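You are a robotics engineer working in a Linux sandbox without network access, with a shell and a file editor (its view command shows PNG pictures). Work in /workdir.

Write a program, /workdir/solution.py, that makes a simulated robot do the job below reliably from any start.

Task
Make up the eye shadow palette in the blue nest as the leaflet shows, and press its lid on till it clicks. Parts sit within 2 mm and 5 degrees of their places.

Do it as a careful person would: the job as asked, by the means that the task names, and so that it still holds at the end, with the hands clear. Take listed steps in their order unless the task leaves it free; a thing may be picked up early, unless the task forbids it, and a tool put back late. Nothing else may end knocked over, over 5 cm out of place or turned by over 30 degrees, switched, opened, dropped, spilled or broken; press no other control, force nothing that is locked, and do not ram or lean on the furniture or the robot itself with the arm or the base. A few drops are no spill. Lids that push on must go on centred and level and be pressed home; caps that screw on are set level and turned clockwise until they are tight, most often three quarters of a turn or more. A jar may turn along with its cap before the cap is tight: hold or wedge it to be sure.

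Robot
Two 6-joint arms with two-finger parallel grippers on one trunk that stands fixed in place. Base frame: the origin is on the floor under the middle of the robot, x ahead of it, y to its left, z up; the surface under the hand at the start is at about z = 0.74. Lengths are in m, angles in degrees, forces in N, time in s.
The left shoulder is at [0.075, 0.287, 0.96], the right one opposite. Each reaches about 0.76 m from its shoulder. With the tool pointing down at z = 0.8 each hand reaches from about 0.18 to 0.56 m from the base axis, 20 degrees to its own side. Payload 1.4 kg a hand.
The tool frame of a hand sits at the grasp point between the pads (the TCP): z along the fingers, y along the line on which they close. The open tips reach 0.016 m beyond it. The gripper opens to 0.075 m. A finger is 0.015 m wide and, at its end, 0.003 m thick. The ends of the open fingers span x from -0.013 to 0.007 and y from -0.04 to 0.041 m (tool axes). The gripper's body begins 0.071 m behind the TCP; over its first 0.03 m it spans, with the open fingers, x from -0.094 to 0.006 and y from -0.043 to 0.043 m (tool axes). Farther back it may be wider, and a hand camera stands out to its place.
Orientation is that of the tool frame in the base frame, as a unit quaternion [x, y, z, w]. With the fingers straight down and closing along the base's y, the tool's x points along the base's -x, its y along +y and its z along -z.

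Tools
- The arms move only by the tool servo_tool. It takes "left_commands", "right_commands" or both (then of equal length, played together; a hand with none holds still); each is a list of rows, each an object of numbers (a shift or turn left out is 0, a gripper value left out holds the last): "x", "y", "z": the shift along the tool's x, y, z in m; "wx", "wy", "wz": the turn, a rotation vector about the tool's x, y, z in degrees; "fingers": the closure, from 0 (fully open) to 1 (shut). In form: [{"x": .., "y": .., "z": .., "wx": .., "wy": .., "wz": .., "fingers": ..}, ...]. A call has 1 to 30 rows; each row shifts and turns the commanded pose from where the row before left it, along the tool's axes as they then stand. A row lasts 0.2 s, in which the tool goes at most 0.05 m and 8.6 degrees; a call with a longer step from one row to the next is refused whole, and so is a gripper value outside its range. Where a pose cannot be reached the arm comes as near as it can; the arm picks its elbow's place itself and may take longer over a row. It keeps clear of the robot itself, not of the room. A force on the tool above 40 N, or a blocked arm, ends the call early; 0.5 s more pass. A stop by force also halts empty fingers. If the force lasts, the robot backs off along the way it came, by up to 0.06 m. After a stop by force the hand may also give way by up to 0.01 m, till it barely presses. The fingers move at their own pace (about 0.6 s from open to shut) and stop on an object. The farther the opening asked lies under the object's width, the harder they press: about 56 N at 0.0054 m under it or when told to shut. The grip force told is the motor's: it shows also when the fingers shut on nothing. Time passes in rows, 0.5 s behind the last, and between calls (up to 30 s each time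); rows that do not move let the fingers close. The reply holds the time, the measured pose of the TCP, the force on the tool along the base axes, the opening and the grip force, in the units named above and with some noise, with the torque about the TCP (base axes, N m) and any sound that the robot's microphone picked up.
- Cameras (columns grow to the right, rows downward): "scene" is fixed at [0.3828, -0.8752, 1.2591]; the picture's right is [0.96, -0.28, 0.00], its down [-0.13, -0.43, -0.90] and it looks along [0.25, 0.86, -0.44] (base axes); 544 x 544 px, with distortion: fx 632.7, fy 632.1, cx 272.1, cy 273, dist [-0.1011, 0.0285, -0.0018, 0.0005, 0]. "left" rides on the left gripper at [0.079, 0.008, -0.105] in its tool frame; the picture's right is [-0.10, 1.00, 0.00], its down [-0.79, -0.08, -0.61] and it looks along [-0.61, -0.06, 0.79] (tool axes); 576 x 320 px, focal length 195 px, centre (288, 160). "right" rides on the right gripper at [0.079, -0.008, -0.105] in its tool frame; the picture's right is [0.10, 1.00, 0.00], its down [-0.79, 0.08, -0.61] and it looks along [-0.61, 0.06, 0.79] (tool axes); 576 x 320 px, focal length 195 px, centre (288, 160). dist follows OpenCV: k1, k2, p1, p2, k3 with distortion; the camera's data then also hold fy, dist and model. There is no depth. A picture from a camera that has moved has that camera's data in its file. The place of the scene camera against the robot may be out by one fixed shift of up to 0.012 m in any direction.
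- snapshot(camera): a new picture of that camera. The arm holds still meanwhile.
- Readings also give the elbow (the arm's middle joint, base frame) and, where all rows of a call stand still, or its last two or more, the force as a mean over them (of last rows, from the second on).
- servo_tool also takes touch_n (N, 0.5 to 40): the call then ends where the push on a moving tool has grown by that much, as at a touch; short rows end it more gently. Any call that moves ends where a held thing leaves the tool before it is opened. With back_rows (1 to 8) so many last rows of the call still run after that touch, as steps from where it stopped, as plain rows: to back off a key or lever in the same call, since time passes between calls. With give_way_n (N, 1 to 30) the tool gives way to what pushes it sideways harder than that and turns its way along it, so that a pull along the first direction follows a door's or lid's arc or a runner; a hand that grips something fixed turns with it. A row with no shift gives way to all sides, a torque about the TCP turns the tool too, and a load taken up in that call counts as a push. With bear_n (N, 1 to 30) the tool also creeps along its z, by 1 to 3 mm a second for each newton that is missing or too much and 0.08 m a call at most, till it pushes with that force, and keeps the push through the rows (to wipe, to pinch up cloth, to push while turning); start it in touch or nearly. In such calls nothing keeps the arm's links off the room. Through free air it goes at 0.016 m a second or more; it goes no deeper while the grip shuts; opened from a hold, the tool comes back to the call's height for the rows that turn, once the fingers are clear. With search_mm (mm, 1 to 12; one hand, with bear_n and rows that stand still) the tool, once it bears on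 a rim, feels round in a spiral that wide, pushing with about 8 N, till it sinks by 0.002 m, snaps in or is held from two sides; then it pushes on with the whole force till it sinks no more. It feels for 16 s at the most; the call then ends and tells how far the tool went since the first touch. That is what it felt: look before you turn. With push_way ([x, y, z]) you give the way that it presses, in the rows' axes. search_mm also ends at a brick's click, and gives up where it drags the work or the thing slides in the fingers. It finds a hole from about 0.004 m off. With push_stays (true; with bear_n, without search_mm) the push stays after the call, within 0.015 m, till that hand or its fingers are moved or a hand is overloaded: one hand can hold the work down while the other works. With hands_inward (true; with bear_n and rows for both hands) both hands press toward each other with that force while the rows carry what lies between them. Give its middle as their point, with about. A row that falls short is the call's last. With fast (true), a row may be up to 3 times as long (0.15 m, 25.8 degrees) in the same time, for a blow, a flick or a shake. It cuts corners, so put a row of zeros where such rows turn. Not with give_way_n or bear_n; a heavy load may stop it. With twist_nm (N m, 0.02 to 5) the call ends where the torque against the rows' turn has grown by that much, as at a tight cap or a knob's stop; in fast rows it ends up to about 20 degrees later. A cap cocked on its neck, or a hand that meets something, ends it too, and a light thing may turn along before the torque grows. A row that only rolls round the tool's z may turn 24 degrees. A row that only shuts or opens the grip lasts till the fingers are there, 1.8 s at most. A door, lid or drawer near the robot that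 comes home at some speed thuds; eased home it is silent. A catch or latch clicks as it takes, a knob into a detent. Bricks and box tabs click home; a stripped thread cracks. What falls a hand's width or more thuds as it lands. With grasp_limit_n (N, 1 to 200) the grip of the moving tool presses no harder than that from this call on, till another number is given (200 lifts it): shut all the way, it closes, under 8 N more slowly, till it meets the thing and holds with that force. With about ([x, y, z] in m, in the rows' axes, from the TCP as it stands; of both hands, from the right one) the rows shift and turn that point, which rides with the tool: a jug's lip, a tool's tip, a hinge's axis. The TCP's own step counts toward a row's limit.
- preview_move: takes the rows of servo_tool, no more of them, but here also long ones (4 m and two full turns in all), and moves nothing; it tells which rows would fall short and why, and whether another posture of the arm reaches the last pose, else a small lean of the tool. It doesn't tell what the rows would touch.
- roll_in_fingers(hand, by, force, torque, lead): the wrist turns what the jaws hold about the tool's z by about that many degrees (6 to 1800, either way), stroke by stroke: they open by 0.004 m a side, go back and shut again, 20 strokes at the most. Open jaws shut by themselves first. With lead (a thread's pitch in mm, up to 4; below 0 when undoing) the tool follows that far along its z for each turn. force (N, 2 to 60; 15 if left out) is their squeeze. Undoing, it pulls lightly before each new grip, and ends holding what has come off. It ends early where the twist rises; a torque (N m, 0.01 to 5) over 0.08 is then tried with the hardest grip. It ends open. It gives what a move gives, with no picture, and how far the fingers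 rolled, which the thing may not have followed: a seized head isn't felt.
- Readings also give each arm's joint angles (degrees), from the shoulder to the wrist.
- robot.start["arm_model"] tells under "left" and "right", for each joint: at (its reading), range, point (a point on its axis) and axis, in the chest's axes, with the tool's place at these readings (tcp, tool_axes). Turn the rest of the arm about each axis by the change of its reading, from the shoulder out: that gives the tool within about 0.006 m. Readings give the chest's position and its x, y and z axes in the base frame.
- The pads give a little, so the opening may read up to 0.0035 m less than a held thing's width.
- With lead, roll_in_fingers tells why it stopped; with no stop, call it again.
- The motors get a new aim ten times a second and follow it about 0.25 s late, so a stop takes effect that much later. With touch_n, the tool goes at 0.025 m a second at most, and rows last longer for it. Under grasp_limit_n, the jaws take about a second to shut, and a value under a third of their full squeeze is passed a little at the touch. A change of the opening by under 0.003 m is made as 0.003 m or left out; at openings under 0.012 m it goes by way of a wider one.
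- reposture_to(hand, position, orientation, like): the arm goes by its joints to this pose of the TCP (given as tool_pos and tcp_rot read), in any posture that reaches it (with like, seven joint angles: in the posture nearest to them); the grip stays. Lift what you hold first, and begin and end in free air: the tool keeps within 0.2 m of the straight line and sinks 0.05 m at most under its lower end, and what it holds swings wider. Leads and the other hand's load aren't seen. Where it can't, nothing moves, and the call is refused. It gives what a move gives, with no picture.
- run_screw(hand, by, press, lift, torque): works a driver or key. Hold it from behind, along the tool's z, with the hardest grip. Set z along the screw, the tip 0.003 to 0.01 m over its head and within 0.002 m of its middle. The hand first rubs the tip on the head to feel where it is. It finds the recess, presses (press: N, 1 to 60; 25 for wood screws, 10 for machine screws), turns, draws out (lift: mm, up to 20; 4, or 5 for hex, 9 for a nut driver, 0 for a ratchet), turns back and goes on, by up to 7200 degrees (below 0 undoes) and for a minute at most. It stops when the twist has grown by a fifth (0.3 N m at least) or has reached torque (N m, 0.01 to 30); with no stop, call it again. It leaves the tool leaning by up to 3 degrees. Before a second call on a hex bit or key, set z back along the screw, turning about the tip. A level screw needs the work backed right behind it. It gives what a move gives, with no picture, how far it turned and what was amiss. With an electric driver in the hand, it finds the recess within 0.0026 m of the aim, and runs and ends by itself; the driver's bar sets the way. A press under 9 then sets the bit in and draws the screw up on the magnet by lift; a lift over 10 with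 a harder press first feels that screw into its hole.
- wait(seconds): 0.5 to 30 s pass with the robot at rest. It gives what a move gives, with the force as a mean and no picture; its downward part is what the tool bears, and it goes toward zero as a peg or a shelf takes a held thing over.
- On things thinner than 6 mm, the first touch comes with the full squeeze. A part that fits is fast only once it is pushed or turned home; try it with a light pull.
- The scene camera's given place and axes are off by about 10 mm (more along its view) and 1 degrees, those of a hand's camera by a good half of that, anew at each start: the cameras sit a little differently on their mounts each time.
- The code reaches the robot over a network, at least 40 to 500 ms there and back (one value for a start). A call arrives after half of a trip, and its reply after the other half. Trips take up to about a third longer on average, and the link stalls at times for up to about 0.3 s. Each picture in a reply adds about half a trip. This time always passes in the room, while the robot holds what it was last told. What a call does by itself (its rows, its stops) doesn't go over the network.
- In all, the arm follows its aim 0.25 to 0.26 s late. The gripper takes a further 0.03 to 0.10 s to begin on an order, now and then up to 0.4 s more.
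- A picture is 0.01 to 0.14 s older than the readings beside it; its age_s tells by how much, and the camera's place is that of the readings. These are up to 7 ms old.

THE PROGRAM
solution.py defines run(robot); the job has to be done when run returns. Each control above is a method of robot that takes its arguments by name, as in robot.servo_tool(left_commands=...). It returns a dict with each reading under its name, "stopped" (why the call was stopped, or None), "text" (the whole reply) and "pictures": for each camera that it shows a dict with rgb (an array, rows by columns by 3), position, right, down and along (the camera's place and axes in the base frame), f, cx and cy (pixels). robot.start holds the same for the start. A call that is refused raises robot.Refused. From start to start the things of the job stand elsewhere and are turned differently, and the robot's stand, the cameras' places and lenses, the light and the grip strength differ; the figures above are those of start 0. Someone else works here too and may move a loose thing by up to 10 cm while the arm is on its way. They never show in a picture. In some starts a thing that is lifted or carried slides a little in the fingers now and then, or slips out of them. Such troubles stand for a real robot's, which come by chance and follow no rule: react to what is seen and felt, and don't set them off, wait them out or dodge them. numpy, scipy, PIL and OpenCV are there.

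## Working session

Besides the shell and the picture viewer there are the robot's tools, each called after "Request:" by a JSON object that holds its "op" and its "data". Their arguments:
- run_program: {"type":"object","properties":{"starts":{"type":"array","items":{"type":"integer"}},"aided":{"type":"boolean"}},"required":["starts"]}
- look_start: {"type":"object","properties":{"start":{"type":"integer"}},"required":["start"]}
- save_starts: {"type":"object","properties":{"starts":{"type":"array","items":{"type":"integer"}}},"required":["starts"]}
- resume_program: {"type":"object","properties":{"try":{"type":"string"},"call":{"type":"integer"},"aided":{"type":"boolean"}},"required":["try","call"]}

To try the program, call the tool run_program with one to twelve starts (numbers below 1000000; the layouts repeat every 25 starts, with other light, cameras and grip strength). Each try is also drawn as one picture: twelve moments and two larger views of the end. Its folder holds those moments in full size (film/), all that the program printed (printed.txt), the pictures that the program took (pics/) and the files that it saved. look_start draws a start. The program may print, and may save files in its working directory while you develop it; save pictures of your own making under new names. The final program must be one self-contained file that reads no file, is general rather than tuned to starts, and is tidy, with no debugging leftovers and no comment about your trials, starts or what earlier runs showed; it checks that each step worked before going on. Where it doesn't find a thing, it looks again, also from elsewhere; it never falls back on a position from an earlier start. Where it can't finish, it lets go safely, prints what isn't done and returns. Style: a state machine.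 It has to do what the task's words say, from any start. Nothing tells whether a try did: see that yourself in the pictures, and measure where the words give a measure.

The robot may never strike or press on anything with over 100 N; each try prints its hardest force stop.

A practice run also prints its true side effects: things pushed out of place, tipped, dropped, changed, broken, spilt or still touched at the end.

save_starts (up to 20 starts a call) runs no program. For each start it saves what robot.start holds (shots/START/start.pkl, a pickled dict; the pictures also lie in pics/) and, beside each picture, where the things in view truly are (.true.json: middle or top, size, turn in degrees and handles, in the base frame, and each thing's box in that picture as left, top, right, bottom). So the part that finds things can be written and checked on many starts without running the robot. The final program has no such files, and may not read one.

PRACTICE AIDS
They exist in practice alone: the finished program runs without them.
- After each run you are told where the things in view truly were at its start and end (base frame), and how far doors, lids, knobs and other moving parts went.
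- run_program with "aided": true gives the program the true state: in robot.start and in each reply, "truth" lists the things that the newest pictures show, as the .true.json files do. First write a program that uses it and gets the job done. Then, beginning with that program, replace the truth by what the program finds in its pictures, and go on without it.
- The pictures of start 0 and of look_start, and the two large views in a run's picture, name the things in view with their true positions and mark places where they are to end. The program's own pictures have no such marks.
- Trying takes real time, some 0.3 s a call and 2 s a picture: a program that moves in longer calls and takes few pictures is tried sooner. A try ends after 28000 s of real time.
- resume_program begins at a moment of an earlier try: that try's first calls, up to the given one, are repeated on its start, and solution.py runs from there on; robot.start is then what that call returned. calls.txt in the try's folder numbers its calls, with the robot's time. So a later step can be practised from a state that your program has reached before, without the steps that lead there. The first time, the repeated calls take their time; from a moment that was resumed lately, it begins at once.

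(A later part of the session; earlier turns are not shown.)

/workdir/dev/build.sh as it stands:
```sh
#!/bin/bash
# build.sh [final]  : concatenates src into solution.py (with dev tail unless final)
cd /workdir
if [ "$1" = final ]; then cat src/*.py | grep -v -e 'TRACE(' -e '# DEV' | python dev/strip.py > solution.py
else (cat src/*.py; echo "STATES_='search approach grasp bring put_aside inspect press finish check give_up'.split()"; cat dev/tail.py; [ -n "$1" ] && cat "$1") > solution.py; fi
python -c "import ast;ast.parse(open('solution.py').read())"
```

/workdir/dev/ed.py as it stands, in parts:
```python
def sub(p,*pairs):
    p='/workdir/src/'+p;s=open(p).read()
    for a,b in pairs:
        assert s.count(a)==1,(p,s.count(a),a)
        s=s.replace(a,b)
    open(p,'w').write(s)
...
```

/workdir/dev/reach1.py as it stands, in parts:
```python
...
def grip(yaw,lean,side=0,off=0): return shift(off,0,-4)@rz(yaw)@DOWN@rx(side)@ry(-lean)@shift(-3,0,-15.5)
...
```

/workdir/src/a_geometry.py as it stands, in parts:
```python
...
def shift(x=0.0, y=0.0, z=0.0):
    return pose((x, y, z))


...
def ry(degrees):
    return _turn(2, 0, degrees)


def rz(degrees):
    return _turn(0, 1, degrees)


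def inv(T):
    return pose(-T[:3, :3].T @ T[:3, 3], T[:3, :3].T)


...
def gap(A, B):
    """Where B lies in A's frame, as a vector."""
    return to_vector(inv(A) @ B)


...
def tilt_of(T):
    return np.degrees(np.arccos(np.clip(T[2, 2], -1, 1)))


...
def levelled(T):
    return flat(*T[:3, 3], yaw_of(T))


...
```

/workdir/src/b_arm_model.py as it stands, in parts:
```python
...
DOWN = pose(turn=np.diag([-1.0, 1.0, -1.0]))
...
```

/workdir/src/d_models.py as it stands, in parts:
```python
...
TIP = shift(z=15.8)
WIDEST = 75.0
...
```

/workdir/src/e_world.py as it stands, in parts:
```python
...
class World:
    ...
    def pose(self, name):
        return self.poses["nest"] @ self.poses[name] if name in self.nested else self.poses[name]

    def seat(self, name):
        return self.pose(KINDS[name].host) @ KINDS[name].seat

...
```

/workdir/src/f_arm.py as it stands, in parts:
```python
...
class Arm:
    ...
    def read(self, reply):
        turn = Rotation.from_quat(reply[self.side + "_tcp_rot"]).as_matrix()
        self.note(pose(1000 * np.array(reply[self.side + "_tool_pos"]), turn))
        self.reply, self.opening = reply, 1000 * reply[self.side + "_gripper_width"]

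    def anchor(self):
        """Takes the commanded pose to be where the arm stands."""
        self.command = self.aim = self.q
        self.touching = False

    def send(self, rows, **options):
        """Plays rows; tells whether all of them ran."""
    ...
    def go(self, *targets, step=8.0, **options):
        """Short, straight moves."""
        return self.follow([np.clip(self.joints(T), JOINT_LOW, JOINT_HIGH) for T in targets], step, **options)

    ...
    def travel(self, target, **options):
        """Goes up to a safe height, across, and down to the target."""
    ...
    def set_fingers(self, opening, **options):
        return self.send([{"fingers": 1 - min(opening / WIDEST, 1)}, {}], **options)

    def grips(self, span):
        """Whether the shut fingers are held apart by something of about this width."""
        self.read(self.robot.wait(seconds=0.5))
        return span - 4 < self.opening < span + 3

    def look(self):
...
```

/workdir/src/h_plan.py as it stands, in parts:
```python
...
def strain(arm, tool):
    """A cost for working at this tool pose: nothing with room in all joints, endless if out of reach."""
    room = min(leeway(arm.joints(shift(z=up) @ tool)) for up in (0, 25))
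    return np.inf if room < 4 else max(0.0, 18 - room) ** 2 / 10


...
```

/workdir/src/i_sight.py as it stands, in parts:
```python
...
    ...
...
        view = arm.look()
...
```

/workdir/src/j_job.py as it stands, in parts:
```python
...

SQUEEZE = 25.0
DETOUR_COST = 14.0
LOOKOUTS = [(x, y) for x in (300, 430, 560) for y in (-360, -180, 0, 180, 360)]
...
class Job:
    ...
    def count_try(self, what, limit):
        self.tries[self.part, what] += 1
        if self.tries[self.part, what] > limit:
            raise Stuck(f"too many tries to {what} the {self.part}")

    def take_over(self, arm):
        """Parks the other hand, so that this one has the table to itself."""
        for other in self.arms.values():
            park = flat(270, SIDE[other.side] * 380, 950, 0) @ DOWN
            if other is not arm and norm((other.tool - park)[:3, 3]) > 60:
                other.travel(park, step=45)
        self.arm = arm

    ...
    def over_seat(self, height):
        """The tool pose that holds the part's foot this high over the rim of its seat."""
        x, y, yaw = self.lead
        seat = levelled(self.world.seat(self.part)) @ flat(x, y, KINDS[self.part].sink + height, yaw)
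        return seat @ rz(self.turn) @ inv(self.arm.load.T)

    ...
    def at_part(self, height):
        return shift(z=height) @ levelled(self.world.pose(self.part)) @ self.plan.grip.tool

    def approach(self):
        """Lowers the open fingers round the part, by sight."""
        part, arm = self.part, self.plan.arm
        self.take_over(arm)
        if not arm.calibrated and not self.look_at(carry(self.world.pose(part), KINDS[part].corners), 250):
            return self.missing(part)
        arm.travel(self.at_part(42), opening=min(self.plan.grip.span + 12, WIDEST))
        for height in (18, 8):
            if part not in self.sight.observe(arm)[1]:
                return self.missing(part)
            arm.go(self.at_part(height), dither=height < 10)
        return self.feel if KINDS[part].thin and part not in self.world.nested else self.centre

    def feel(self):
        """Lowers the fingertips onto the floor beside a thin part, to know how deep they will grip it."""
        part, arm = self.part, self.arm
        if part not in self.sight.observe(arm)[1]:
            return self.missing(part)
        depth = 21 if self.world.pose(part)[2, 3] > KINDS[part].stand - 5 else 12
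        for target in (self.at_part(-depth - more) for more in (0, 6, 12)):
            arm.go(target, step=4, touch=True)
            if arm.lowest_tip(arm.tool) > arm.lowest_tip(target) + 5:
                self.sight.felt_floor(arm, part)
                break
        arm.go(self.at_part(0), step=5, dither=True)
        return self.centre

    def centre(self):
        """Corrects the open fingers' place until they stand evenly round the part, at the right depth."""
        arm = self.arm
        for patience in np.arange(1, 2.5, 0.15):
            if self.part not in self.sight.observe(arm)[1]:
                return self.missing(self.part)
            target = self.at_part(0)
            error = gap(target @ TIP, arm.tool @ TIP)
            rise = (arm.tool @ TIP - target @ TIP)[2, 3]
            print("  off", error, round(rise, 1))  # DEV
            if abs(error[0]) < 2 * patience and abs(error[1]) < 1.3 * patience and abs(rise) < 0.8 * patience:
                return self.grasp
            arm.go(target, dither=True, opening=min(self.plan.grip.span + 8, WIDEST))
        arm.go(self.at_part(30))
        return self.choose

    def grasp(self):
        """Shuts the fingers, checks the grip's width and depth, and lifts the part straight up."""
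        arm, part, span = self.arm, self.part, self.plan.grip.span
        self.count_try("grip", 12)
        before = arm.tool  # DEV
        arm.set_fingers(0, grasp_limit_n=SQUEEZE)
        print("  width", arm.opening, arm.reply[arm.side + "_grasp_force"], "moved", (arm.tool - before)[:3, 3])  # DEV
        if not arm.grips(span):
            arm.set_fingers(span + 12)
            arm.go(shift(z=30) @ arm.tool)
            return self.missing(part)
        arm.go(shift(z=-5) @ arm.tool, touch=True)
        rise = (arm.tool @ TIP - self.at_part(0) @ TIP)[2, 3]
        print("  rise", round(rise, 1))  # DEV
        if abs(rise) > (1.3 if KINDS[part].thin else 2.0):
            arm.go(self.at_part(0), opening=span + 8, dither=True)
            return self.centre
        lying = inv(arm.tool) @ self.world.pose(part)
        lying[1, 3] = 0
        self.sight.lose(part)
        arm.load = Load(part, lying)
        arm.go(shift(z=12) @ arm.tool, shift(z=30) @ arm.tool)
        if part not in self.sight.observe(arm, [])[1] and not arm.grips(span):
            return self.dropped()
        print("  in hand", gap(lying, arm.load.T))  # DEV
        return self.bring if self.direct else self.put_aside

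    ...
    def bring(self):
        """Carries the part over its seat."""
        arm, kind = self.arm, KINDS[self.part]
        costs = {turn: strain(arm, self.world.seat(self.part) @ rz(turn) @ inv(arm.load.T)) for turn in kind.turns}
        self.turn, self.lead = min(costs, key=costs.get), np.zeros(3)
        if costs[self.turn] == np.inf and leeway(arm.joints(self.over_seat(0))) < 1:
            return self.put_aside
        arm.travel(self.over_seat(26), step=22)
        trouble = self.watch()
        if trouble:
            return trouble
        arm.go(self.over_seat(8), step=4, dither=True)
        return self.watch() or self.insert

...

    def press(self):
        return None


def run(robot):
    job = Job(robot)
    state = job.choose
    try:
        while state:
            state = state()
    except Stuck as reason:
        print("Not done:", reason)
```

```bash
cd /workdir; cat src/b_arm_model.py src/c_fit.py src/e_world.py
```

```text
# ---------------------------------------------------------------- the arms' kinematics

SIDE = {"left": 1, "right": -1}
DOWN = pose(turn=np.diag([-1.0, 1.0, -1.0]))
WRIST_TO_TCP = shift(44.0, 0, 166.3)
UPPER_ARM, FOREARM = 264.0, norm((245.0, 60.0))
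FOREARM_BEND = np.degrees(np.arctan2(60.0, 245.0))
JOINT_LOW = np.array([-148.0, -88, 18, -88, -88, -118])
JOINT_HIGH = np.array([148.0, 118, 175, 88, 88, 118])


def shoulder(side):
    return np.array([60.0, 300.0 * SIDE[side], 960.0])


def forward(side, q):
    elbow = pose(shoulder(side)) @ rz(q[0]) @ shift(x=20) @ ry(q[1]) @ shift(z=UPPER_ARM)
    wrist = elbow @ ry(q[2] - 90) @ shift(245, 0, 60) @ ry(q[3] - 90) @ shift(z=-74)
    return wrist @ rx(q[4]) @ rz(q[5]) @ DOWN @ WRIST_TO_TCP


def joints_for(side, T):
    """The joint angles for a tool pose; where it is too far away, the elbow comes out straight."""
    wrist = (T @ inv(WRIST_TO_TCP))[:3, 3] - shoulder(side)
    base = np.degrees(np.arctan2(wrist[1], wrist[0]))
    R = rz(-base) @ T @ DOWN
    pitch, sway, roll = np.degrees([np.arctan2(R[0, 2], R[2, 2]), np.arcsin(np.clip(-R[1, 2], -1, 1)),
                                    np.arctan2(R[1, 0], R[1, 1])])
    x = np.hypot(*wrist[:2]) - 20 + 74 * np.sin(np.radians(pitch))
    z = wrist[2] + 74 * np.cos(np.radians(pitch))
    cosine = np.clip((x * x + z * z - UPPER_ARM ** 2 - FOREARM ** 2) / (2 * UPPER_ARM * FOREARM), -1, 1)
    bend = np.arccos(cosine)
    upper = np.degrees(np.arctan2(x, z) - np.arctan2(FOREARM * np.sin(bend), UPPER_ARM + FOREARM * cosine))
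    elbow = np.degrees(bend) + FOREARM_BEND
    return np.array([base, upper, elbow, pitch + 180 - upper - elbow, sway, roll])


def jacobian(side, q):
    """The tool's motion in its own frame for one degree of each joint."""
    T = forward(side, q)
    return np.array([gap(T, forward(side, q + 0.01 * e)) * 100 for e in np.eye(6)]).T


def leeway(q):
    """How many degrees the joint nearest to its limit has left."""
    return float(np.minimum(q - JOINT_LOW, JOINT_HIGH - q).min())


def sweep(side, q0, q1):
    """Joint angles that carry the tool round the shoulder, at an even height and tilt."""
    ends = []
    for q in (q0, q1):
        T, heading = forward(side, q), q[0] + q[5]
        x, y, z = T[:3, 3] - shoulder(side)
        ends.append((np.array([np.degrees(np.arctan2(y, x)), np.hypot(x, y), z, heading]), pose(turn=(rz(-heading) @ T)[:3, :3])))
    (start, tilt), (end, last_tilt) = ends
    count = int(np.ceil(max(np.abs(q1 - q0).max() / 6, 1)))
    path = []
    for share in np.arange(1, count) / count:
        bearing, radius, z, heading = start + share * (end - start)
        turn = rz(heading - bearing) @ tilt @ from_vector(share * gap(tilt, last_tilt))
        nearer = (joints_for(side, pose(shoulder(side)) @ rz(bearing) @ shift(r, 0, z) @ turn) for r in np.arange(radius, 150, -5))
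        path.append(next((q for q in nearer if q[2] > min(q0[2], q1[2], 35) - 1), q0 + share * (q1 - q0)))
    return [np.clip(q, JOINT_LOW, JOINT_HIGH) for q in path] + [q1]
# ---------------------------------------------------------------- fitting edge models to pictures


class View:
    """A picture with its lens, and a mask of what hides the things looked for."""

    def __init__(self, picture, balance=1.0):
        self.rgb = (picture["rgb"] * balance).astype(np.float32)
        self.f = float(picture["f"])
        self.centre = np.array([picture["cx"], picture["cy"]], float) - 0.5
        self.hidden = np.zeros(self.rgb.shape[:2], np.uint8)

    def project(self, points):
        return points[..., :2] / np.maximum(points[..., 2:], 1.0) * self.f + self.centre

    def cover(self, shapes, margin=2, base=None):
        """The mask with convex shapes (corner points in the camera's frame) added."""
        mask = np.zeros_like(self.hidden)
        for points in shapes:
            hull = cv2.convexHull(np.round(self.project(points) * 8).astype(np.int32))
            cv2.fillConvexPoly(mask, hull, 1, shift=3)
        if margin:
            mask = cv2.dilate(mask, cv2.getStructuringElement(cv2.MORPH_ELLIPSE, (2 * margin + 1,) * 2))
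        return mask | (self.hidden if base is None else base)

    def shows(self, uv, mask, border=3):
        h, w = mask.shape
        inside = (uv[..., 0] > border) & (uv[..., 0] < w - 1 - border) & (uv[..., 1] > border) & (uv[..., 1] < h - 1 - border)
        u = np.clip(np.round(uv[..., 0]).astype(int), 0, w - 1)
        v = np.clip(np.round(uv[..., 1]).astype(int), 0, h - 1)
        return inside & (mask[v, u] == 0)

    def colours(self, uv, method=cv2.INTER_LINEAR):
        grid = uv.reshape(uv.shape[0], -1, 2).astype(np.float32)
        out = cv2.remap(self.rgb, grid[..., 0], grid[..., 1], method, borderMode=cv2.BORDER_REPLICATE)
        return out.reshape(uv.shape[:-1] + (3,))


class Trace:
    """Points along a model's edges at one pose, with the steps in colour found across them.

    An edge is (start, end, weights): weights . colour rises by about 1 or more from its right
    side to its left side, as seen from the camera.
    """

    STEP = 0.5

    def __init__(self, view, model, T, mask):
        edges = model(inv(T)[:3, 3])
        a, b, weights = (np.array([e[i] for e in edges], float) for i in range(3))
        length = np.linalg.norm(view.project(carry(T, b)) - view.project(carry(T, a)), axis=1)
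        length = np.clip(length, 1.0, 600.0)
        count = np.clip((length - 3) / 2.5, length > 3.5, 60).astype(int)
        edge = np.repeat(np.arange(len(edges)), count)
        rank = np.arange(len(edge)) - np.repeat(np.cumsum(count) - count, count)
        trim = np.minimum(1.5 / length[edge], 0.5)
        share = trim + (1 - 2 * trim) * (rank + 0.5) / count[edge]
        X = a[edge] + share[:, None] * (b - a)[edge]
        P = carry(T, X)
        uv = view.project(P)
        along = view.project(carry(T, X + 1e-3 * (b - a)[edge])) - uv
        keep = view.shows(uv, mask) & (P[:, 2] > 20)
        self.view, self.mask = view, mask
        self.edge, self.weights, X, P, self.uv, along = (v[keep] for v in (edge, weights[edge], X, P, uv, along))
        self.fellows = np.bincount(self.edge)[self.edge]
        self.along = along / np.linalg.norm(along, axis=1, keepdims=True)
        self.normal = np.c_[self.along[:, 1], -self.along[:, 0]]
        slope = np.c_[self.normal, -(self.normal * P[:, :2]).sum(1) / P[:, 2]] * (view.f / P[:, 2:])
        slope = slope @ T[:3, :3]
        self.jacobian = np.c_[slope, np.radians(np.cross(X, slope))]

    def steps(self, reach):
        """Offsets across the edges, and the height of the step that peaks at each (else 0)."""
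        s = np.arange(-reach - 1.25, reach + 1.3, self.STEP)
        line = self.uv[:, None] + s[None, :, None] * self.normal[:, None]
        band = line[:, :, None] + np.array([-1.0, 0.0, 1.0])[:, None] * self.along[:, None, None]
        level = np.einsum("nstc,nc->ns", self.view.colours(band, cv2.INTER_CUBIC), self.weights) / 3
        rise = level[:, 3:] - level[:, :-3]
        before, here, after = rise[:, :-2], rise[:, 1:-1], rise[:, 2:]
        offset = (s[3:] + s[:-3])[1:-1] / 2
        peak = (here >= before) & (here > after) & (here > 0.35)
        peak &= self.view.shows(self.uv[:, None] + offset[None, :, None] * self.normal[:, None], self.mask, 1)
        fine = 0.5 * (before - after) / np.minimum(before - 2 * here + after, -1e-6)
        return offset + self.STEP * np.clip(fine, -1, 1), np.where(peak, here, 0.0)

    def nearest(self, reach):
        offset, height = self.steps(reach)
        best = (np.sqrt(height) * np.exp(-0.5 * (offset / reach) ** 2)).argmax(1)
        rows = np.arange(len(best))
        return offset[rows, best], np.minimum(height[rows, best], 1.0)

    def likeliest(self, cov, rng):
        """The change of pose, within the spread cov, that brings most points onto steps."""
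        sigma = np.sqrt(np.einsum("ni,ij,nj->n", self.jacobian, cov, self.jacobian))
        reach = float(np.ceil(np.clip(3 * np.percentile(sigma, 85), 3, 36)))
        rows = np.arange(len(sigma))[::max(1, len(sigma) // 220)]
        height = np.minimum(self.steps(reach)[1][rows], 1.0).astype(np.float32)
        say = self.fellows[rows] ** -0.5 / np.sum(self.fellows[rows] ** -0.5)
        J, information = self.jacobian[rows], np.linalg.inv(cov)
        root = np.linalg.cholesky(cov)
        pool = np.zeros((1, 6))
        scatter, blur = root * 1.2, max(1.0, reach / 7)
        for _ in range(6):
            near = height.copy()
            for k in range(1, int(2.5 * blur / self.STEP) + 1):
                fade = np.exp(-0.5 * (k * self.STEP / blur) ** 2)
                np.maximum(near[:, k:], fade * height[:, :-k], out=near[:, k:])
                np.maximum(near[:, :-k], fade * height[:, k:], out=near[:, :-k])
            near -= near.mean(1, keepdims=True)
            near[:, 0] = near[:, -1] = 0
            trials = np.vstack([pool, pool[rng.integers(len(pool), size=1500)] + rng.normal(size=(1500, 6)) @ scatter.T])
            cell = np.clip(np.round((trials @ J.T + reach) / self.STEP).astype(int), 0, near.shape[1] - 1)
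            score = near[np.arange(len(rows)), cell] @ say - 0.006 * np.einsum("ni,ij,nj->n", trials, information, trials)
            pool = trials[np.argsort(-score)[:40]]
            blur = max(0.8, blur * 0.7)
            scatter = np.linalg.cholesky(np.linalg.inv(information / 0.5 + J.T @ J / len(J) / (0.5 * blur ** 2)))
        return pool[0]


class Fit:
    """A fitted pose T in the camera's frame, and the share and count of the edge points that agree.

    What the picture alone says of a change d from the guess costs d.information.d / 2 - pull.d.
    """

    def __init__(self, T, cov, share=0.0, count=0, information=None, pull=None):
        self.T, self.cov, self.share, self.count = T, cov, share, count
        self.information, self.pull = information, pull

    def good(self, share=0.6, count=20):
        return self.share >= share and self.count >= count


def fit(view, model, guess, cov, mask=None, search=True):
    """Refines the pose guess (camera frame; spread cov in the model's frame) against the picture."""
    mask = view.hidden if mask is None else mask
    information, T = np.linalg.inv(cov), guess
    rng = np.random.default_rng(0)
    for scale in (1.0, 0.1) if search else ():
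        trace = Trace(view, model, T, mask)
        if len(trace.uv) < 6:
            return Fit(guess, cov)
        T = T @ from_vector(trace.likeliest(cov * scale, rng))
    for reach, softness in ((2.5, 1.0), (2.0, 0.6), (1.5, 0.45), (1.5, 0.4)):
        trace = Trace(view, model, T, mask)
        if len(trace.uv) < 6:
            return Fit(guess, cov)
        offset, height = trace.nearest(reach)
        J, change, drift = trace.jacobian, np.zeros(6), gap(guess, T)
        trust = height / (0.3 ** 2 + trace.fellows * 0.12 ** 2)
        for _ in range(5):
            weight = trust / (1 + ((offset - J @ change) / softness) ** 2) ** 2
            H = information + (J.T * weight) @ J
            change = np.linalg.solve(H, J.T @ (weight * offset) - information @ drift)
        T = T @ from_vector(change)
    agree = (np.abs(offset - J @ change) < 0.8) & (height > 0.5)
    share = float(np.average(agree, weights=trace.fellows ** -0.5))
    return Fit(T, np.linalg.inv(H), share, int(agree.sum()), H - information, H @ gap(guess, T))


# ---------------------------------------------------------------- where everything is

JOINT_ERROR = spread(1.5, 1.5, 2.0, 2.5, 2.5, 3.5)
POSTURE_ERROR = spread(1.3, 1.3, 1.3, 0.3, 0.3, 0.3)
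SLACK = spread(0.25, 0.25, 0.25, 0.08, 0.08, 0.08)


def along_ray(T, sigma):
    """A spread, in the frame T of a thing before the camera, along the line of sight."""
    ray = np.r_[T[:3, :3].T @ T[:3, 3] / norm(T[:3, 3]), 0, 0, 0]
    return sigma ** 2 * np.outer(ray, ray)


def evidence(kind, found):
    """What a fit tells, allowing for a small thing's outline being a poor guide to its distance and tilt."""
    if kind.small:
        doubt = along_ray(found.T, 4 * (norm(found.T[:3, 3]) / 140) ** 2) + spread(0.2, 0.2, 0.2, 6, 6, 1)
    else:
        doubt = along_ray(found.T, 0.4) + spread(0.1, 0.1, 0.1, 0.05, 0.05, 0.05)
    soften = np.linalg.inv(np.eye(6) + found.information @ doubt)
    return soften @ found.information, soften @ found.pull


class World:
    """A Kalman filter over the errors of the arms' readings and the poses of the things.

    An arm has an offset in each joint, and a further error of its tool that changes with its posture.
    A thing that lies in the nest is kept in the nest's frame, any other in the base frame.
    """

    def __init__(self):
        keys = [(side, what) for side in SIDE for what in ("joints", "tool")] + list(KINDS)
        self.slot = {key: slice(6 * k, 6 * k + 6) for k, key in enumerate(keys)}
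        self.cov = np.zeros((6 * len(keys),) * 2)
        self.errors = {key: np.zeros(6) for key in keys[:4]}
        self.poses, self.nested = {}, set()
        for side in SIDE:
            self.loosen((side, "joints"), JOINT_ERROR)
            self.loosen((side, "tool"), POSTURE_ERROR)

    def tool(self, side, q):
        return forward(side, q + self.errors[side, "joints"]) @ from_vector(self.errors[side, "tool"])

    def joints(self, side, tool):
        """The readings at which the tool truly has this pose."""
        return joints_for(side, tool @ inv(from_vector(self.errors[side, "tool"]))) - self.errors[side, "joints"]

    def knows(self, name):
        return name in self.poses and (name not in self.nested or "nest" in self.poses)

    def pose(self, name):
        return self.poses["nest"] @ self.poses[name] if name in self.nested else self.poses[name]

    def seat(self, name):
        return self.pose(KINDS[name].host) @ KINDS[name].seat

    def spread_of(self, name):
        return self.cov[self.slot[name], self.slot[name]]

    def loosen(self, key, cov, keep=1.0):
        slot = self.slot[key]
        self.cov[slot] *= keep
        self.cov[:, slot] *= keep
        self.cov[slot, slot] += cov

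    def put(self, name, T, cov, nested=False):
        self.forget(name)
        self.loosen(name, cov)
        self.poses[name] = inv(self.poses["nest"]) @ T if nested else T
        if nested:
            self.nested.add(name)

    def forget(self, name):
        self.loosen(name, 0, keep=0)
        self.poses.pop(name, None)
        self.nested.discard(name)

    def arm_moved(self, side, degrees):
        keep = np.exp(-degrees / 60)
        self.errors[side, "tool"] *= keep
        self.loosen((side, "tool"), (1 - keep ** 2) * POSTURE_ERROR + min(degrees, 1) * SLACK, keep)

    def sensitivity(self, side, q, name):
        """How the thing's pose, as that hand sees it, changes with the filter's state."""
        H = np.zeros((6, len(self.cov)))
        H[:, self.slot[name]] = np.eye(6)
        if name in self.nested:
            H[:, self.slot["nest"]] = transfer(self.poses[name])
        by_tool = -transfer(inv(self.tool(side, q)) @ self.pose(name))
        H[:, self.slot[side, "tool"]] = by_tool
        H[:, self.slot[side, "joints"]] = by_tool @ jacobian(side, q + self.errors[side, "joints"])
        return H

    def update(self, H, information, pull):
        gain = self.cov @ H.T @ np.linalg.inv(np.eye(6) + information @ H @ self.cov @ H.T)
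        change = gain @ pull
        self.cov -= gain @ information @ H @ self.cov
        self.cov = (self.cov + self.cov.T) / 2
        for key in self.errors:
            self.errors[key] += change[self.slot[key]]
        for name in self.poses:
            self.poses[name] = self.poses[name] @ from_vector(change[self.slot[name]])

    def lay_level(self, name, z, sigma):
        """Takes it as known that the thing lies level with its top at z (in the frame it is kept in)."""
        T = self.poses[name]
        H = np.zeros((6, len(self.cov)))
        H[:, self.slot[name]] = np.eye(6)
        information = np.diag([0, 0, sigma ** -2, 100, 100, 0])
        self.update(H, information, information @ gap(T, flat(T[0, 3], T[1, 3], z, yaw_of(T))))
```

```bash
cd /workdir; cat src/g_find.py src/h_plan.py src/i_sight.py dev/tail.py dev/v.py dev/ed.py
```

```text
# ---------------------------------------------------------------- finding things on the table

CELL = 2.0
AREA_X, AREA_Y = np.arange(170, 700, CELL), np.arange(-540, 560, CELL)


def from_above(view, camera, z, mask):
    """The picture laid out on the level z over the working area, and which cells it shows."""
    points = carry(inv(camera), np.stack(np.broadcast_arrays(AREA_X[:, None], AREA_Y[None, :], z), -1))
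    uv = view.project(points)
    near = (points[..., 2] > 40) & (np.linalg.norm(points, axis=-1) < max(2.0 * (camera[2, 3] - z), 300))
    return view.colours(uv), view.shows(uv, mask) & near


def stencil(name, yaw):
    """Weights that sum a likeness over the thing's shape, less that over its surroundings."""
    kind = KINDS[name]
    length = 58 if name == "applicator" else kind.length
    reach = int(np.hypot(length, kind.width) / 2 / CELL) + 6
    x, y = CELL * np.mgrid[-reach:reach + 1, -reach:reach + 1]
    c, s = np.cos(np.radians(yaw)), np.sin(np.radians(yaw))
    beyond = np.maximum(np.abs(c * x + s * y) - length / 2, np.abs(c * y - s * x) - kind.width / 2)
    if name == "lid":
        inside, outside = np.abs(beyond + 2) < 4, (beyond < -9) | ((beyond > 5) & (beyond < 10))
    else:
        rim = 4 if name == "case" else 0
        inside, outside = (beyond <= 0) * (1 + rim * (beyond > -7)), (beyond > 2) & (beyond < 9)
    return (inside / inside.sum() - outside / outside.sum()).astype(np.float32)


def candidates(view, camera, name, mask, count=3):
    """Scores and poses (base frame) of the places that look like the thing, the likeliest first."""
    kind = KINDS[name]
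    colours, shown = from_above(view, camera, kind.stand, mask)
    likeness = (kind.likeness(colours) * shown).astype(np.float32)
    yaws = np.arange(0, 180, 10.0 if kind.small else 5.0)
    scores = np.array([cv2.filter2D(likeness, -1, stencil(name, yaw), borderType=cv2.BORDER_CONSTANT) for yaw in yaws])
    best, places = scores.max(0), []
    while len(places) < count and best.max() > 0.1:
        i, j = np.unravel_index(best.argmax(), best.shape)
        places.append((float(best[i, j]), flat(AREA_X[i], AREA_Y[j], kind.stand, yaws[scores[:, i, j].argmax()])))
        best[max(i - 15, 0):i + 16, max(j - 15, 0):j + 16] = 0
    return places


def colour_at(view, T, points):
    return np.median(view.colours(view.project(carry(T, points))[None])[0], axis=0)


def has_colours(view, T, name):
    """Whether a pan or the applicator shows its own colours at this pose."""
    if name in SHADES:
        colour = colour_at(view, T, np.vstack([rectangle(12, 15), rectangle(5, 6)]))
        return max(SHADES, key=lambda shade: likeness_to(shade)(colour)) == name and likeness_to(name)(colour) > 0.02
    if name == "applicator":
        tips = [colour_at(view, T, rectangle(6, 2, x, z=-1)) for x in (-36, 36)]
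        return all(0.07 < warmth(tip) < 0.3 and tip.mean() > 120 for tip in tips)
    return True


def in_frame(view, T, name):
    corners = carry(T, KINDS[name].corners[:4])
    return bool(view.shows(view.project(corners), 0 * view.hidden, -4).all())


def confirm(view, camera, name, mask, place):
    """The guesses and fits by which the picture shows the whole thing near this place."""
    kind = KINDS[name]
    for turn in (0, 90) if kind.small else (0,) if len(kind.turns) > 1 else (0, 180):
        guess = inv(camera) @ place @ rz(turn)
        cov = spread(2, 2, 1, 3, 3, 8) if kind.small else spread(7, 3, 1, 3, 3, 3)
        found = fit(view, kind.model, guess, cov + along_ray(guess, 8 if kind.small else 12), mask)
        if found.good(0.82 if kind.small or name == "insert" else 0.72, 22 if kind.small else 30):
            whole = len(Trace(view, kind.model, found.T, 0 * mask).uv)
            if found.count > 0.5 * whole and in_frame(view, found.T, name) and has_colours(view, found.T, name):
                yield guess, found

# ---------------------------------------------------------------- choosing grips and viewpoints


def strain(arm, tool):
    """A cost for working at this tool pose: nothing with room in all joints, endless if out of reach."""
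    room = min(leeway(arm.joints(shift(z=up) @ tool)) for up in (0, 25))
    return np.inf if room < 4 else max(0.0, 18 - room) ** 2 / 10


class Grip:
    """A way to hold a part: the tool's pose in the part's frame, and what speaks against it.

    The tool leans about the line on which the fingers close and cants across it. A long part is
    held somewhat back from its middle, so that the hand's camera sees both of its ends.
    """

    def __init__(self, kind, heading, lean, cant, back):
        self.span = kind.width if heading % 180 == 0 else kind.length
        self.cant = cant
        self.key = heading, lean, cant, back  # DEV
        depth = max(kind.bite, 3.2 + self.span / 2 * abs(np.sin(np.radians(cant)))) - 5.5 * abs(np.sin(np.radians(lean)))
        self.tool = rz(heading) @ shift(-back, 0, -depth) @ DOWN @ rx(cant) @ ry(-lean) @ inv(TIP)
        self.cost = lean ** 2 / 50 + abs(cant) * 2 + cant ** 2 / 4 + (3 if heading % 180 else 0) + max(back - 14, 0) / 3


@functools.lru_cache(None)
def grips_for(name):
    kind = KINDS[name]
    headings = (0, 90, 180, 270) if kind.small else (0, 180)
    steepest = 18 if name == "lid" else 6 if kind.length > 100 else 0
    backs = (14, 22, 30) if kind.length > 100 else (0,)
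    grips = itertools.product(headings, (0, -8, 8, 16, 22, 28, 34), range(-steepest, steepest + 1, 2), backs)
    return sorted((Grip(kind, *grip) for grip in grips), key=lambda grip: grip.cost)


Plan = collections.namedtuple("Plan", "cost arm grip goal")
NO_PLAN = Plan(np.inf, None, None, None)


def holds(arms, name, T):
    """The ways in which the part can be held at the pose T, the cheapest first."""
    plans = (Plan(grip.cost + strain(arm, T @ grip.tool), arm, grip, T) for arm in arms for grip in grips_for(name))
    return sorted((plan for plan in plans if plan.cost < np.inf), key=lambda plan: plan.cost)


def best_carry(picks, goals):
    """The cheapest of the picks whose grip also reaches one of the goals."""
    best = NO_PLAN
    for pick, goal in itertools.product(picks, goals):
        if pick.cost >= best.cost:
            break
        cost = pick.cost + strain(pick.arm, goal @ pick.grip.tool)
        if cost < best.cost:
            best = pick._replace(cost=cost, goal=goal)
    return best


def best_detour(picks, placings, spots):
    """The cheapest way to carry a part by way of one of the spots, where it is taken anew."""
    best = NO_PLAN
    for spot in spots:
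        first, second = best_carry(picks, [spot]), best_carry(placings, [spot])
        if first.cost + second.cost < best.cost:
            best = first._replace(cost=first.cost + second.cost)
    return best


def vantage(arm, points, nearest):
    """A tool pose from which the hand's camera has the points in the picture, clear of the fingers."""
    best, heading = (np.inf, None), yaw_of(arm.tool @ DOWN)
    for distance, turn, lean in itertools.product(nearest * np.array([1, 1.25, 1.55]), range(-180, 180, 20), (0, -12, 12, 24)):
        tool = rz(heading + turn) @ DOWN @ ry(-lean)
        tool[:3, 3] = points.mean(0) - carry(tool @ arm.mount, distance * np.array([0, -0.37, 0.93]))
        if tool[0, 3] < 230 or max(abs(tool[1, 3]), abs((tool @ arm.mount)[1, 3])) > 440 or (tool @ TIP)[2, 3] < TRAVEL_HEIGHT:
            continue
        x, y, z = carry(inv(tool @ arm.mount), points).T
        outside = np.maximum(np.abs(y / z + 0.45) - 0.32, 0) + np.maximum(np.abs(x / z) - 1.3, 0)
        cost = strain(arm, tool) + 25 * outside.sum() + 12 * distance / nearest + turn ** 2 / 3000 + lean ** 2 / 100
        if cost < best[0]:
            best = (cost, tool)
    return best

# ---------------------------------------------------------------- keeping track of things by sight

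IN_GRIP = spread(1.5, 0.3, 0.4, 0.7, 1.0, 1.0)
AFTER_SLIP = spread(3, 0.5, 4, 3, 9, 2)


class Load:
    """A part in the fingers, with its pose T in the tool's frame."""

    def __init__(self, name, T):
        self.name, self.kind = name, KINDS[name]
        self.T = self.prior = T

    def refresh(self, view, mount):
        """Refines the pose from the hand's picture; tells whether the part shows in the fingers."""
        upright = pose(turn=self.T[:3, :3])
        for doubt in (IN_GRIP if self.kind.thin else IN_GRIP + spread(0, 0.5, 1, 3, 1, 0), AFTER_SLIP):
            guess, cov = inv(mount) @ self.prior, moved_spread(doubt, upright)
            found = fit(view, self.kind.model, guess, 2 * cov + spread(*[0.5] * 6))
            TRACE(view, "held", self.name, guess, found)
            if found.good(0.6, 8):
                information, pull = evidence(self.kind, found)
                self.T = self.prior @ from_vector(np.linalg.solve(np.linalg.inv(cov) + information, pull))
                if doubt is AFTER_SLIP or not self.kind.thin:
                    self.prior = self.T
                return True
        return False


class Sight:
    """Feeds the hands' pictures into the world's filter."""

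    def __init__(self, world):
        self.world, self.levelled = world, set()

    def mask_for(self, arm, view, name):
        """What hides the thing from this hand, or could be taken for it."""
        world, eye = self.world, inv(arm.camera)
        top = world.pose(name)[2, 3] if world.knows(name) else np.inf
        higher = [other for other in PARTS[:-1] if world.knows(other) and world.pose(other)[2, 3] > top + 2]
        shapes = [carry(eye @ world.pose(other), KINDS[other].corners) for other in higher]
        if name in SHADES and not world.knows(name) and world.knows("nest"):
            shapes.append(carry(eye @ world.pose("nest"), rectangle(32, 27, COLUMNS[name], STRIP_Y)))
        if arm.load and arm.load.name != "lid":
            shapes.append(carry(inv(arm.mount) @ arm.load.T, arm.load.kind.corners))
        return view.cover([shape for shape in shapes if shape[:, 2].min() > 10], 1)

    def track(self, arm, view, name):
        """Refines a known thing's pose from the picture; tells whether it showed there."""
        world, kind = self.world, KINDS[name]
        guess = inv(arm.camera) @ world.pose(name)
        if guess[2, 3] < 30 or norm(guess[:3, 3]) > 380:
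            return False
        H = world.sensitivity(arm.side, arm.q, name)
        cov = 2 * H @ world.cov @ H.T + spread(0.7, 0.7, 0.7, 0.4, 0.4, 0.5)
        found = fit(view, kind.model, guess, cov, self.mask_for(arm, view, name))
        TRACE(view, name, name, guess, found)
        if not found.good(0.65, 10 if kind.length < 100 else 30):
            return False
        world.update(H, *evidence(kind, found))
        self.settle(name)
        return True

    def settle(self, name):
        """Once a thing's height is well known, pins it to the stand or the floor that it evidently lies on."""
        world, kind = self.world, KINDS[name]
        T = world.pose(name)
        if name in self.levelled or name in world.nested or world.spread_of(name)[2, 2] > 2.6 ** 2 or tilt_of(T) > 5:
            return
        for z, sigma in ((kind.stand, 0.2), (TABLE + 1.5 + kind.height, 1.5)):
            if abs(T[2, 3] - z) < 4.5:
                world.lay_level(name, z, sigma)
                self.levelled.add(name)
                return

    def felt_floor(self, arm, name):
        """Takes it as known that the fingertips rest on the floor beside the thing."""
        world, kind = self.world, KINDS[name]
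        above = world.pose(name)[2, 3] - arm.lowest_tip(arm.tool)
        error = min((kind.stand - TRAY_FLOOR - above, kind.height - above), key=abs)
        print("  felt", round(above, 1), round(error, 1))  # DEV
        information = np.diag([0, 0, 0.15 ** -2, 0, 0, 0])
        world.update(world.sensitivity(arm.side, arm.q, name), information, information @ (0, 0, error, 0, 0, 0))

    def lose(self, name):
        self.world.forget(name)
        self.levelled.discard(name)

    def discover(self, arm, view, name):
        """Looks for an unknown thing all over the picture; gives the places that deserve a closer look."""
        world, mask = self.world, self.mask_for(arm, view, name)
        places = candidates(view, arm.camera, name, mask)
        sightings = [sighting for _, place in places for sighting in confirm(view, arm.camera, name, mask, place)]
        if not sightings:
            return [place for score, place in places if score > max(0.15, 0.5 * places[0][0])]
        guess, found = max(sightings, key=lambda sighting: sighting[1].share)
        doubt = spread(50, 50, 0.1, 0.05, 0.05, 30) if name == "nest" else spread(50, 50, 7, 4, 4, 30)
        world.put(name, arm.camera @ guess, doubt)
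        world.update(world.sensitivity(arm.side, arm.q, name), *evidence(KINDS[name], found))
        TRACE(view, name, name, guess, found)
        return []

    def observe(self, arm, names=KINDS):
        """Takes a picture and refines the known things in it; gives the picture and the things that showed."""
        view = arm.look()
        seen = {arm.load.name} if arm.load and arm.load.refresh(view, arm.mount) else set()
        return view, seen | {name for name in names if self.world.knows(name) and self.track(arm, view, name)}

# ---- dev tail
import pickle as _pk, traceback as _tb
np.set_printoptions(precision=1, suppress=True, linewidth=170)
_LOG = []
_look = Arm.look
def _l(self):
    v = _look(self); _LOG.append(dict(side=self.side, rgb=np.clip(v.rgb, 0, 255).astype('u1'), hidden=v.hidden, cam=self.camera, mount=self.mount, q=self.q, opening=self.opening, fits=[], state=_STATE[0], truth=_TRUTH[0], call=_N[0])); return v
Arm.look = _l
_STATE = ['']; _TRUTH = [None]; _N = [0]
def TRACE(view, name, kind, guess, found):
    _LOG[-1]['fits'].append((name, kind, guess, found.T, found.share, found.count, found.cov))
class _R:
    def __init__(s, r): s._r = r; s.start = r.start; s.Refused = r.Refused
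    def __getattr__(s, n):
        def f(**k):
            o = getattr(s._r, n)(**k); _N[0] += 1
            if n == 'snapshot': _TRUTH[0] = [t for t in o.get('truth', []) if 'palette' in t['name'] or 'shadow' in t['name']]
            if o.get('stopped'): print('   STOP', _N[0], o['stopped'])
            for line in o.get('text', '').split('\n'):
                if 'sound' in line.lower() or 'heard' in line.lower(): print('   SOUND', _N[0], line)
            return o
        return f
def _wrap(name):
    fn = getattr(Job, name)
    def g(self, *a):
        _STATE[0] = name + ' ' + str(self.wanted if name == 'search' else self.part); print('[%s c%d p%d]' % (_STATE[0], _N[0], len(_LOG))); return fn(self, *a)
    setattr(Job, name, g)
for _n in list(Job.__dict__):
    if _n in STATES_: _wrap(_n)
_run = run
def run(robot):
    try: _run(_R(robot))
    except Exception: print(_tb.format_exc())
    _pk.dump(_LOG, open('log.pkl', 'wb'))
# v.py run pics(comma/range) [scale] [box] [cols] [gamma] : overlay of logged fits
from dbg import *
def getlog(run): return pickle.load(open(glob.glob(f'/workdir/runs/{run}*/log.pkl')[0],'rb'))
def mkview(e):
    v=View(dict(rgb=e['rgb'],f=194.7,cx=288,cy=160));v.hidden=e['hidden'];return v
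if __name__=='__main__':
    L=getlog(sys.argv[1]);ks=[]
    for p in sys.argv[2].split(','):
        a=list(map(int,p.split('-')));ks+=list(range(a[0],a[-1]+1))
    sc=int(sys.argv[3]) if len(sys.argv)>3 else 1
    box=tuple(map(int,sys.argv[4].split(','))) if len(sys.argv)>4 and sys.argv[4]!='-' else None
    ims=[]
    for k in ks:
        e=L[k];v=mkview(e);print(k,e['state'],e['side'],' '.join(f'{f[0]}:{f[4]:.2f}/{f[5]}' for f in e['fits'] if f[5] or f[0]=='held'))
        items=[(KINDS[f[1]].model,f[3],None) for f in e['fits'] if f[5] and not os.environ.get('RAW')]
        im=draw(v,items,sc,box,float(sys.argv[6]) if len(sys.argv)>6 else .8).copy();cv2.putText(im,str(k),(4,16),0,.6,(255,0,255),2);ims.append(im)
    sheet(ims,int(sys.argv[5]) if len(sys.argv)>5 else 3)
def sub(p,*pairs):
    p='/workdir/src/'+p;s=open(p).read()
    for a,b in pairs:
        assert s.count(a)==1,(p,s.count(a),a)
        s=s.replace(a,b)
    open(p,'w').write(s)
def between(p,a,b,new):
    p='/workdir/src/'+p;s=open(p).read()
    i=s.index(a);j=s.index(b,i) if b else len(s)
    open(p,'w').write(s[:i]+new+s[j:])
```

```bash
cd /workdir; ls runs | tail -8; cat runs/019*/printed.txt | cut -c1-150 | tail -120; cat runs/020*/printed.txt | cut -c1-150 | tail -30
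```

```text
014_start3
014_start7
015_start3
016_start3
017_start3
018_start3
019_start3
020_start3
[search nest c0 p0]
[search case c5 p2]
  plan left 0 True (180, 0, 0, 14)
[approach case c17 p8]
  off [-0.6 -1.1 -8.1 -0.1 -0.2 -0. ] 8.1
  off [-0.4 -1.1  0.5  0.1 -0.   0.3] -0.5
[grasp case c25 p12]
  width 55.199999999999996 21.6 moved [ 1.4 -0.4  0.1]
  rise -0.8
  in hand [-1.4 -0.3 -0.1 -0.5 -0.1  0.1]
[bring case c30 p13]
  down  [-0.3 -0.5 -0.1  0.1 -0.1 -0.1] [-0.3  0.1  0.2 -0.2] [-0.4, 0.8, 2.1] [0. 0. 0.]
  lies  [-0.2 -0.7  0.6 -0.  -0.1 -0.1]
  plan left 0 True (0, 0, 0, 14)
[approach insert c39 p17]
  off [ 0.3  1.6 -7.8 -0.2  0.1 -0.1] 7.8
  off [ 1.   0.9 -0.4 -0.1  0.1 -0.1] 0.4
[grasp insert c47 p21]
  width 48.2 21.7 moved [ 0.3 -1.  -0.8]
  rise -0.8
  in hand [-0.   0.2  0.5  1.6  0.   0. ]
[bring insert c52 p22]
  down  [ 2.4  0.   3.9 -0.2 -0.7  0.4] [2.9 5.  4.9 2.8] [0.4, 0.4, 1.9] [0. 0. 0.]
  down  [ 1.5 -0.6  0.9  0.3 -0.8  0.2] [-0.4  2.   2.2 -0.1] [-0.8, -0.3, 2.4] [-1.5 -0.  -0.2]
  lies  [ 1.8 -0.5 -0.3  0.1  0.2  0.2]
[search cream c64 p27]
  plan right 8 True (270, 16, 0, 0)
[approach cream c69 p29]
  felt 14.6 1.4
  off [ 3.2 -1.8  6.1 -0.1  0.6  0.2] -6.8
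  off [-0.8 -0.1 -2.   0.1 -0.2 -0.1] 2.1
  off [-2.9 -0.2 -3.9  0.1 -0.4 -0.1] 4.6
  off [ 1.2  0.3  0.9 -0.1  0.2 -0. ] -1.2
  off [-1.7  0.3 -1.5 -0.1 -0.2  0. ] 1.9
  off [ 4.4  0.5  3.7 -0.1  0.6  0. ] -4.7
  off [-0.7  0.4  0.  -0.1 -0.3  0. ] 0.1
[grasp cream c90 p39]
  width 0.0 29.8 moved [2.2 0.  4.3]
[search cream c94 p39]
  plan right 8 True (270, 16, 0, 0)
[approach cream c98 p41]
  felt 15.0 1.0
  off [ 1.2 -0.9  1.5 -0.   0.1  0.1] -1.7
  off [-1.6 -1.1 -1.1 -0.1 -0.3  0.1] 1.5
  off [-2.3 -0.9 -2.3 -0.1 -0.3  0. ] 2.8
  off [-2.6 -0.9 -3.2  0.  -0.3  0.2] 3.8
  off [ 1.6 -0.2  1.6  0.1  0.3 -0.1] -2.0
  off [ 2.1 -0.1  1.6  0.   0.4 -0.1] -2.1
  off [-0.2 -0.   0.5  0.  -0.2 -0.1] -0.4
[grasp cream c119 p51]
  width 0.0 31.4 moved [1.6 0.9 4.8]
[search cream c123 p51]
  plan right 8 True (270, 16, 0, 0)
[approach cream c127 p53]
  felt 15.0 1.0
  off [ 1.6 -0.2  3.1 -0.1  0.2  0.1] -3.5
  off [-1.8 -0.4 -1.4  0.  -0.2 -0. ] 1.8
  off [ 2.7 -0.7  1.9  0.1  0.4  0.2] -2.6
  off [-3.5 -0.9 -3.6  0.1 -0.6  0. ] 4.4
  off [ 0.7 -0.9 -0.2  0.   0.3 -0. ] 0.1
[grasp cream c144 p61]
  width 20.0 21.8 moved [ 0.1  1.7 -0.2]
  rise -0.5
  in hand [ 0.  -0.4  0.1  0.  -0.  -0. ]
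[bring cream c149 p62]
  down  [ 1.4  1.5  5.8 -0.4  0.   0.2] [5.9 5.9 5.7 5.7] [-1.8, -1.5, 3.4] [0. 0. 0.]
  down  [-0.   0.8  1.2  3.8 -0.3 -0. ] [0.3 0.4 2.1 2. ] [-0.5, 0.0, 3.3] [-0.9 -1.  -0.2]
  lies  [-0.1  0.1 -0.2  0.6  0.1  0.6]
[search pink c162 p67]
  plan right 0 True (0, 0, 0, 0)
[approach pink c166 p69]
  felt 15.4 0.6
  off [-0.   1.4  5.1 -0.3  0.  -0.1] -5.1
  off [-0.3  1.   1.4 -0.3 -0.  -0.1] -1.4
  off [-0.2  1.   1.  -0.1 -0.1 -0. ] -1.0
[grasp pink c179 p75]
  width 0.0 25.1 moved [1.1 0.3 3.8]
[search pink c183 p75]
  plan right 0 True (0, 0, 0, 0)
[approach pink c187 p77]
  felt 0.2 6.8
[search pink c196 p81]
  plan right 0 True (0, 0, 0, 0)
[approach pink c200 p83]
  felt 0.5 6.5
[search pink c209 p87]
  plan right 0 True (0, 0, 0, 0)
[approach pink c213 p89]
  felt 1.1 5.9
[search pink c222 p93]
  plan right 0 True (0, 0, 0, 0)
[approach pink c226 p95]
  felt 1.2 5.8
[search pink c235 p99]
  plan right 0 True (0, 0, 0, 0)
[approach pink c239 p101]
  felt 1.5 5.5
[search pink c248 p105]
  plan right 0 True (0, 0, 0, 0)
[approach pink c252 p107]
  felt 1.8 5.2
[search pink c261 p111]
  plan right 0 True (0, 0, 0, 0)
[approach pink c265 p113]
  felt 1.8 5.2
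[search pink c274 p117]
  plan right 0 True (0, 0, 0, 0)
[approach pink c278 p119]
  felt 1.9 5.1
[search pink c287 p123]
  plan right 0 True (0, 0, 0, 0)
[approach pink c291 p125]
  felt 2.0 5.0
[search pink c300 p129]
Not done: too many tries to reach the pink
w 276.7 [0.5311, -0.4036, 0.7767] 0.0381 0.0 [0.7, 0.1, -0.2]
(31, 200) 278.1 [0.5295, -0.4035, 0.7771] 0.031 0.1 [0.3, -0.3, 0.1]
(27.5, 200) 279.3 [0.5296, -0.4034, 0.7772] 0.0279 0.2 [0.6, -0.3, -0.2]
(24, 200) 280.9 [0.53, -0.403, 0.7783] 0.0251 15.7 [1.2, 0.3, 0.0]
[([0.531, -0.4, 0.757], -93.0, 0)]
(31, 200) 282.4 [0.5298, -0.4034, 0.778] 0.031 0.0 [0.4, -0.2, 0.4]
(23, 200) 284.0 [0.5299, -0.4033, 0.7781] 0.0251 21.0 [1.1, -0.1, 0.2]
[([0.531, -0.4, 0.757], -93.0, 0)]
(31, 200) 285.3 [0.5299, -0.4035, 0.7782] 0.031 0.0 [1.2, 0.1, 0.1]
(21, 200) 286.9 [0.5298, -0.4036, 0.7779] 0.0249 45.2 [1.1, 0.1, 0.3]
[([0.532, -0.4, 0.757], -93.0, 0)]
(31, 200) 288.4 [0.5298, -0.4035, 0.7779] 0.0308 0.1 [0.3, 0.3, -0.1]
(0, 10) 291.0 [0.531, -0.4043, 0.781] 0.0 41.2 [-0.2, 0.6, -0.9]
[([0.532, -0.4, 0.756], -93.0, 0)]
(31, 200) 292.7 [0.5309, -0.4044, 0.7808] 0.031 0.0 [0.0, 0.6, -0.7]
(0, 18) 295.9 [0.5308, -0.4045, 0.7799] 0.0 26.0 [-0.4, 0.9, -0.1]
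[([0.532, -0.4, 0.756], -93.0, 0)]
(31, 200) 297.4 [0.531, -0.4042, 0.7799] 0.031 0.1 [-0.1, 0.1, 0.3]
(0, 25) 300.0 [0.5321, -0.4044, 0.7821] 0.0 7.1 [1.0, -1.0, 0.0]
[([0.532, -0.4, 0.756], -93.0, 0)]
(31, 200) 301.5 [0.5306, -0.4043, 0.7802] 0.031 0.1 [0.2, -0.2, 0.5]
(0, 50) 303.3 [0.5309, -0.4048, 0.7805] 0.0 2.8 [-0.3, -0.4, -0.9]
[([0.533, -0.4, 0.756], -93.0, 0)]
(31, 200) 304.8 [0.5309, -0.4045, 0.7805] 0.031 0.1 [-0.3, -0.2, -0.2]
```

```bash
cd /workdir; cat > /tmp/e.py <<'EOF'
exec(open('/workdir/dev/ed.py').read())
sub('j_job.py',
("SQUEEZE = 25.0\n","PINCH = 3.5\n"),
("        arm.set_fingers(0, grasp_limit_n=SQUEEZE)\n","        arm.set_fingers(span - PINCH)\n"),
("            arm.go(self.at_part(height), dither=height < 10)\n","            arm.go(self.at_part(height))\n"),
("        arm.go(self.at_part(0), step=5, dither=True)\n","        arm.go(self.at_part(8), self.at_part(1), step=4)\n"),
("            arm.go(target, dither=True, opening=min(self.plan.grip.span + 8, WIDEST))\n","            arm.go(target)\n"),
("            arm.go(self.at_part(0), opening=span + 8, dither=True)\n","            arm.set_fingers(span + 8)\n            arm.go(self.at_part(0))\n"),
("        arm.go(self.over_seat(8), step=4, dither=True)\n","        arm.go(self.over_seat(8), step=4)\n"),
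("opening=min(self.plan.grip.span + 12, WIDEST))\n        for height","opening=min(self.plan.grip.span + 10, WIDEST))\n        for height"),
("""    def press(self):
        return None
""","""    def press(self):
        \"\"\"Presses on the middle of the lid with shut fingers until it clicks.\"\"\"
        world = self.world
        self.count_try("press", 4)
        tools = (rz(heading) @ DOWN @ ry(-lean) @ inv(TIP) for heading in range(0, 360, 30) for lean in (0, 8, 16))
        options = [(arm, tool) for tool in tools for arm in self.arms.values()]
        top = levelled(world.pose("lid"))
        arm, tool = min(options, key=lambda o: strain(o[0], top @ o[1]) + tilt_of(o[1] @ DOWN) ** 2 / 20 + 3 * (o[0] is not self.arm))
        self.take_over(arm)
        arm.travel(shift(z=25) @ top @ tool, opening=15)
        self.sight.observe(arm)
        top = levelled(world.pose("lid"))
        arm.go(shift(z=8) @ top @ tool)
        arm.go(shift(z=-5) @ top @ tool, step=4, touch=True)
        print("  before", gap(top, arm.tool @ TIP @ DOWN), arm.reply[arm.side + "_force"])  # DEV
        for force in (10, 20, 30):
            arm.send([{}] * 12, bear_n=force)
            arm.anchor()
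            print("  pressed", gap(top, arm.tool @ TIP @ DOWN), arm.reply["text"])  # DEV
        arm.go(shift(z=30) @ top @ tool)
        self.sight.observe(arm)
        print("  lies ", gap(world.seat("lid"), world.pose("lid")))  # DEV
        return None
"""))
sub('f_arm.py',
("        return span - 4 < self.opening < span + 3\n","        return span - 3 < self.opening < span + 3 and self.reply[self.side + \"_grasp_force\"] > 4\n"))
EOF
python /tmp/e.py; dev/build.sh
```

```text
(no output)
```

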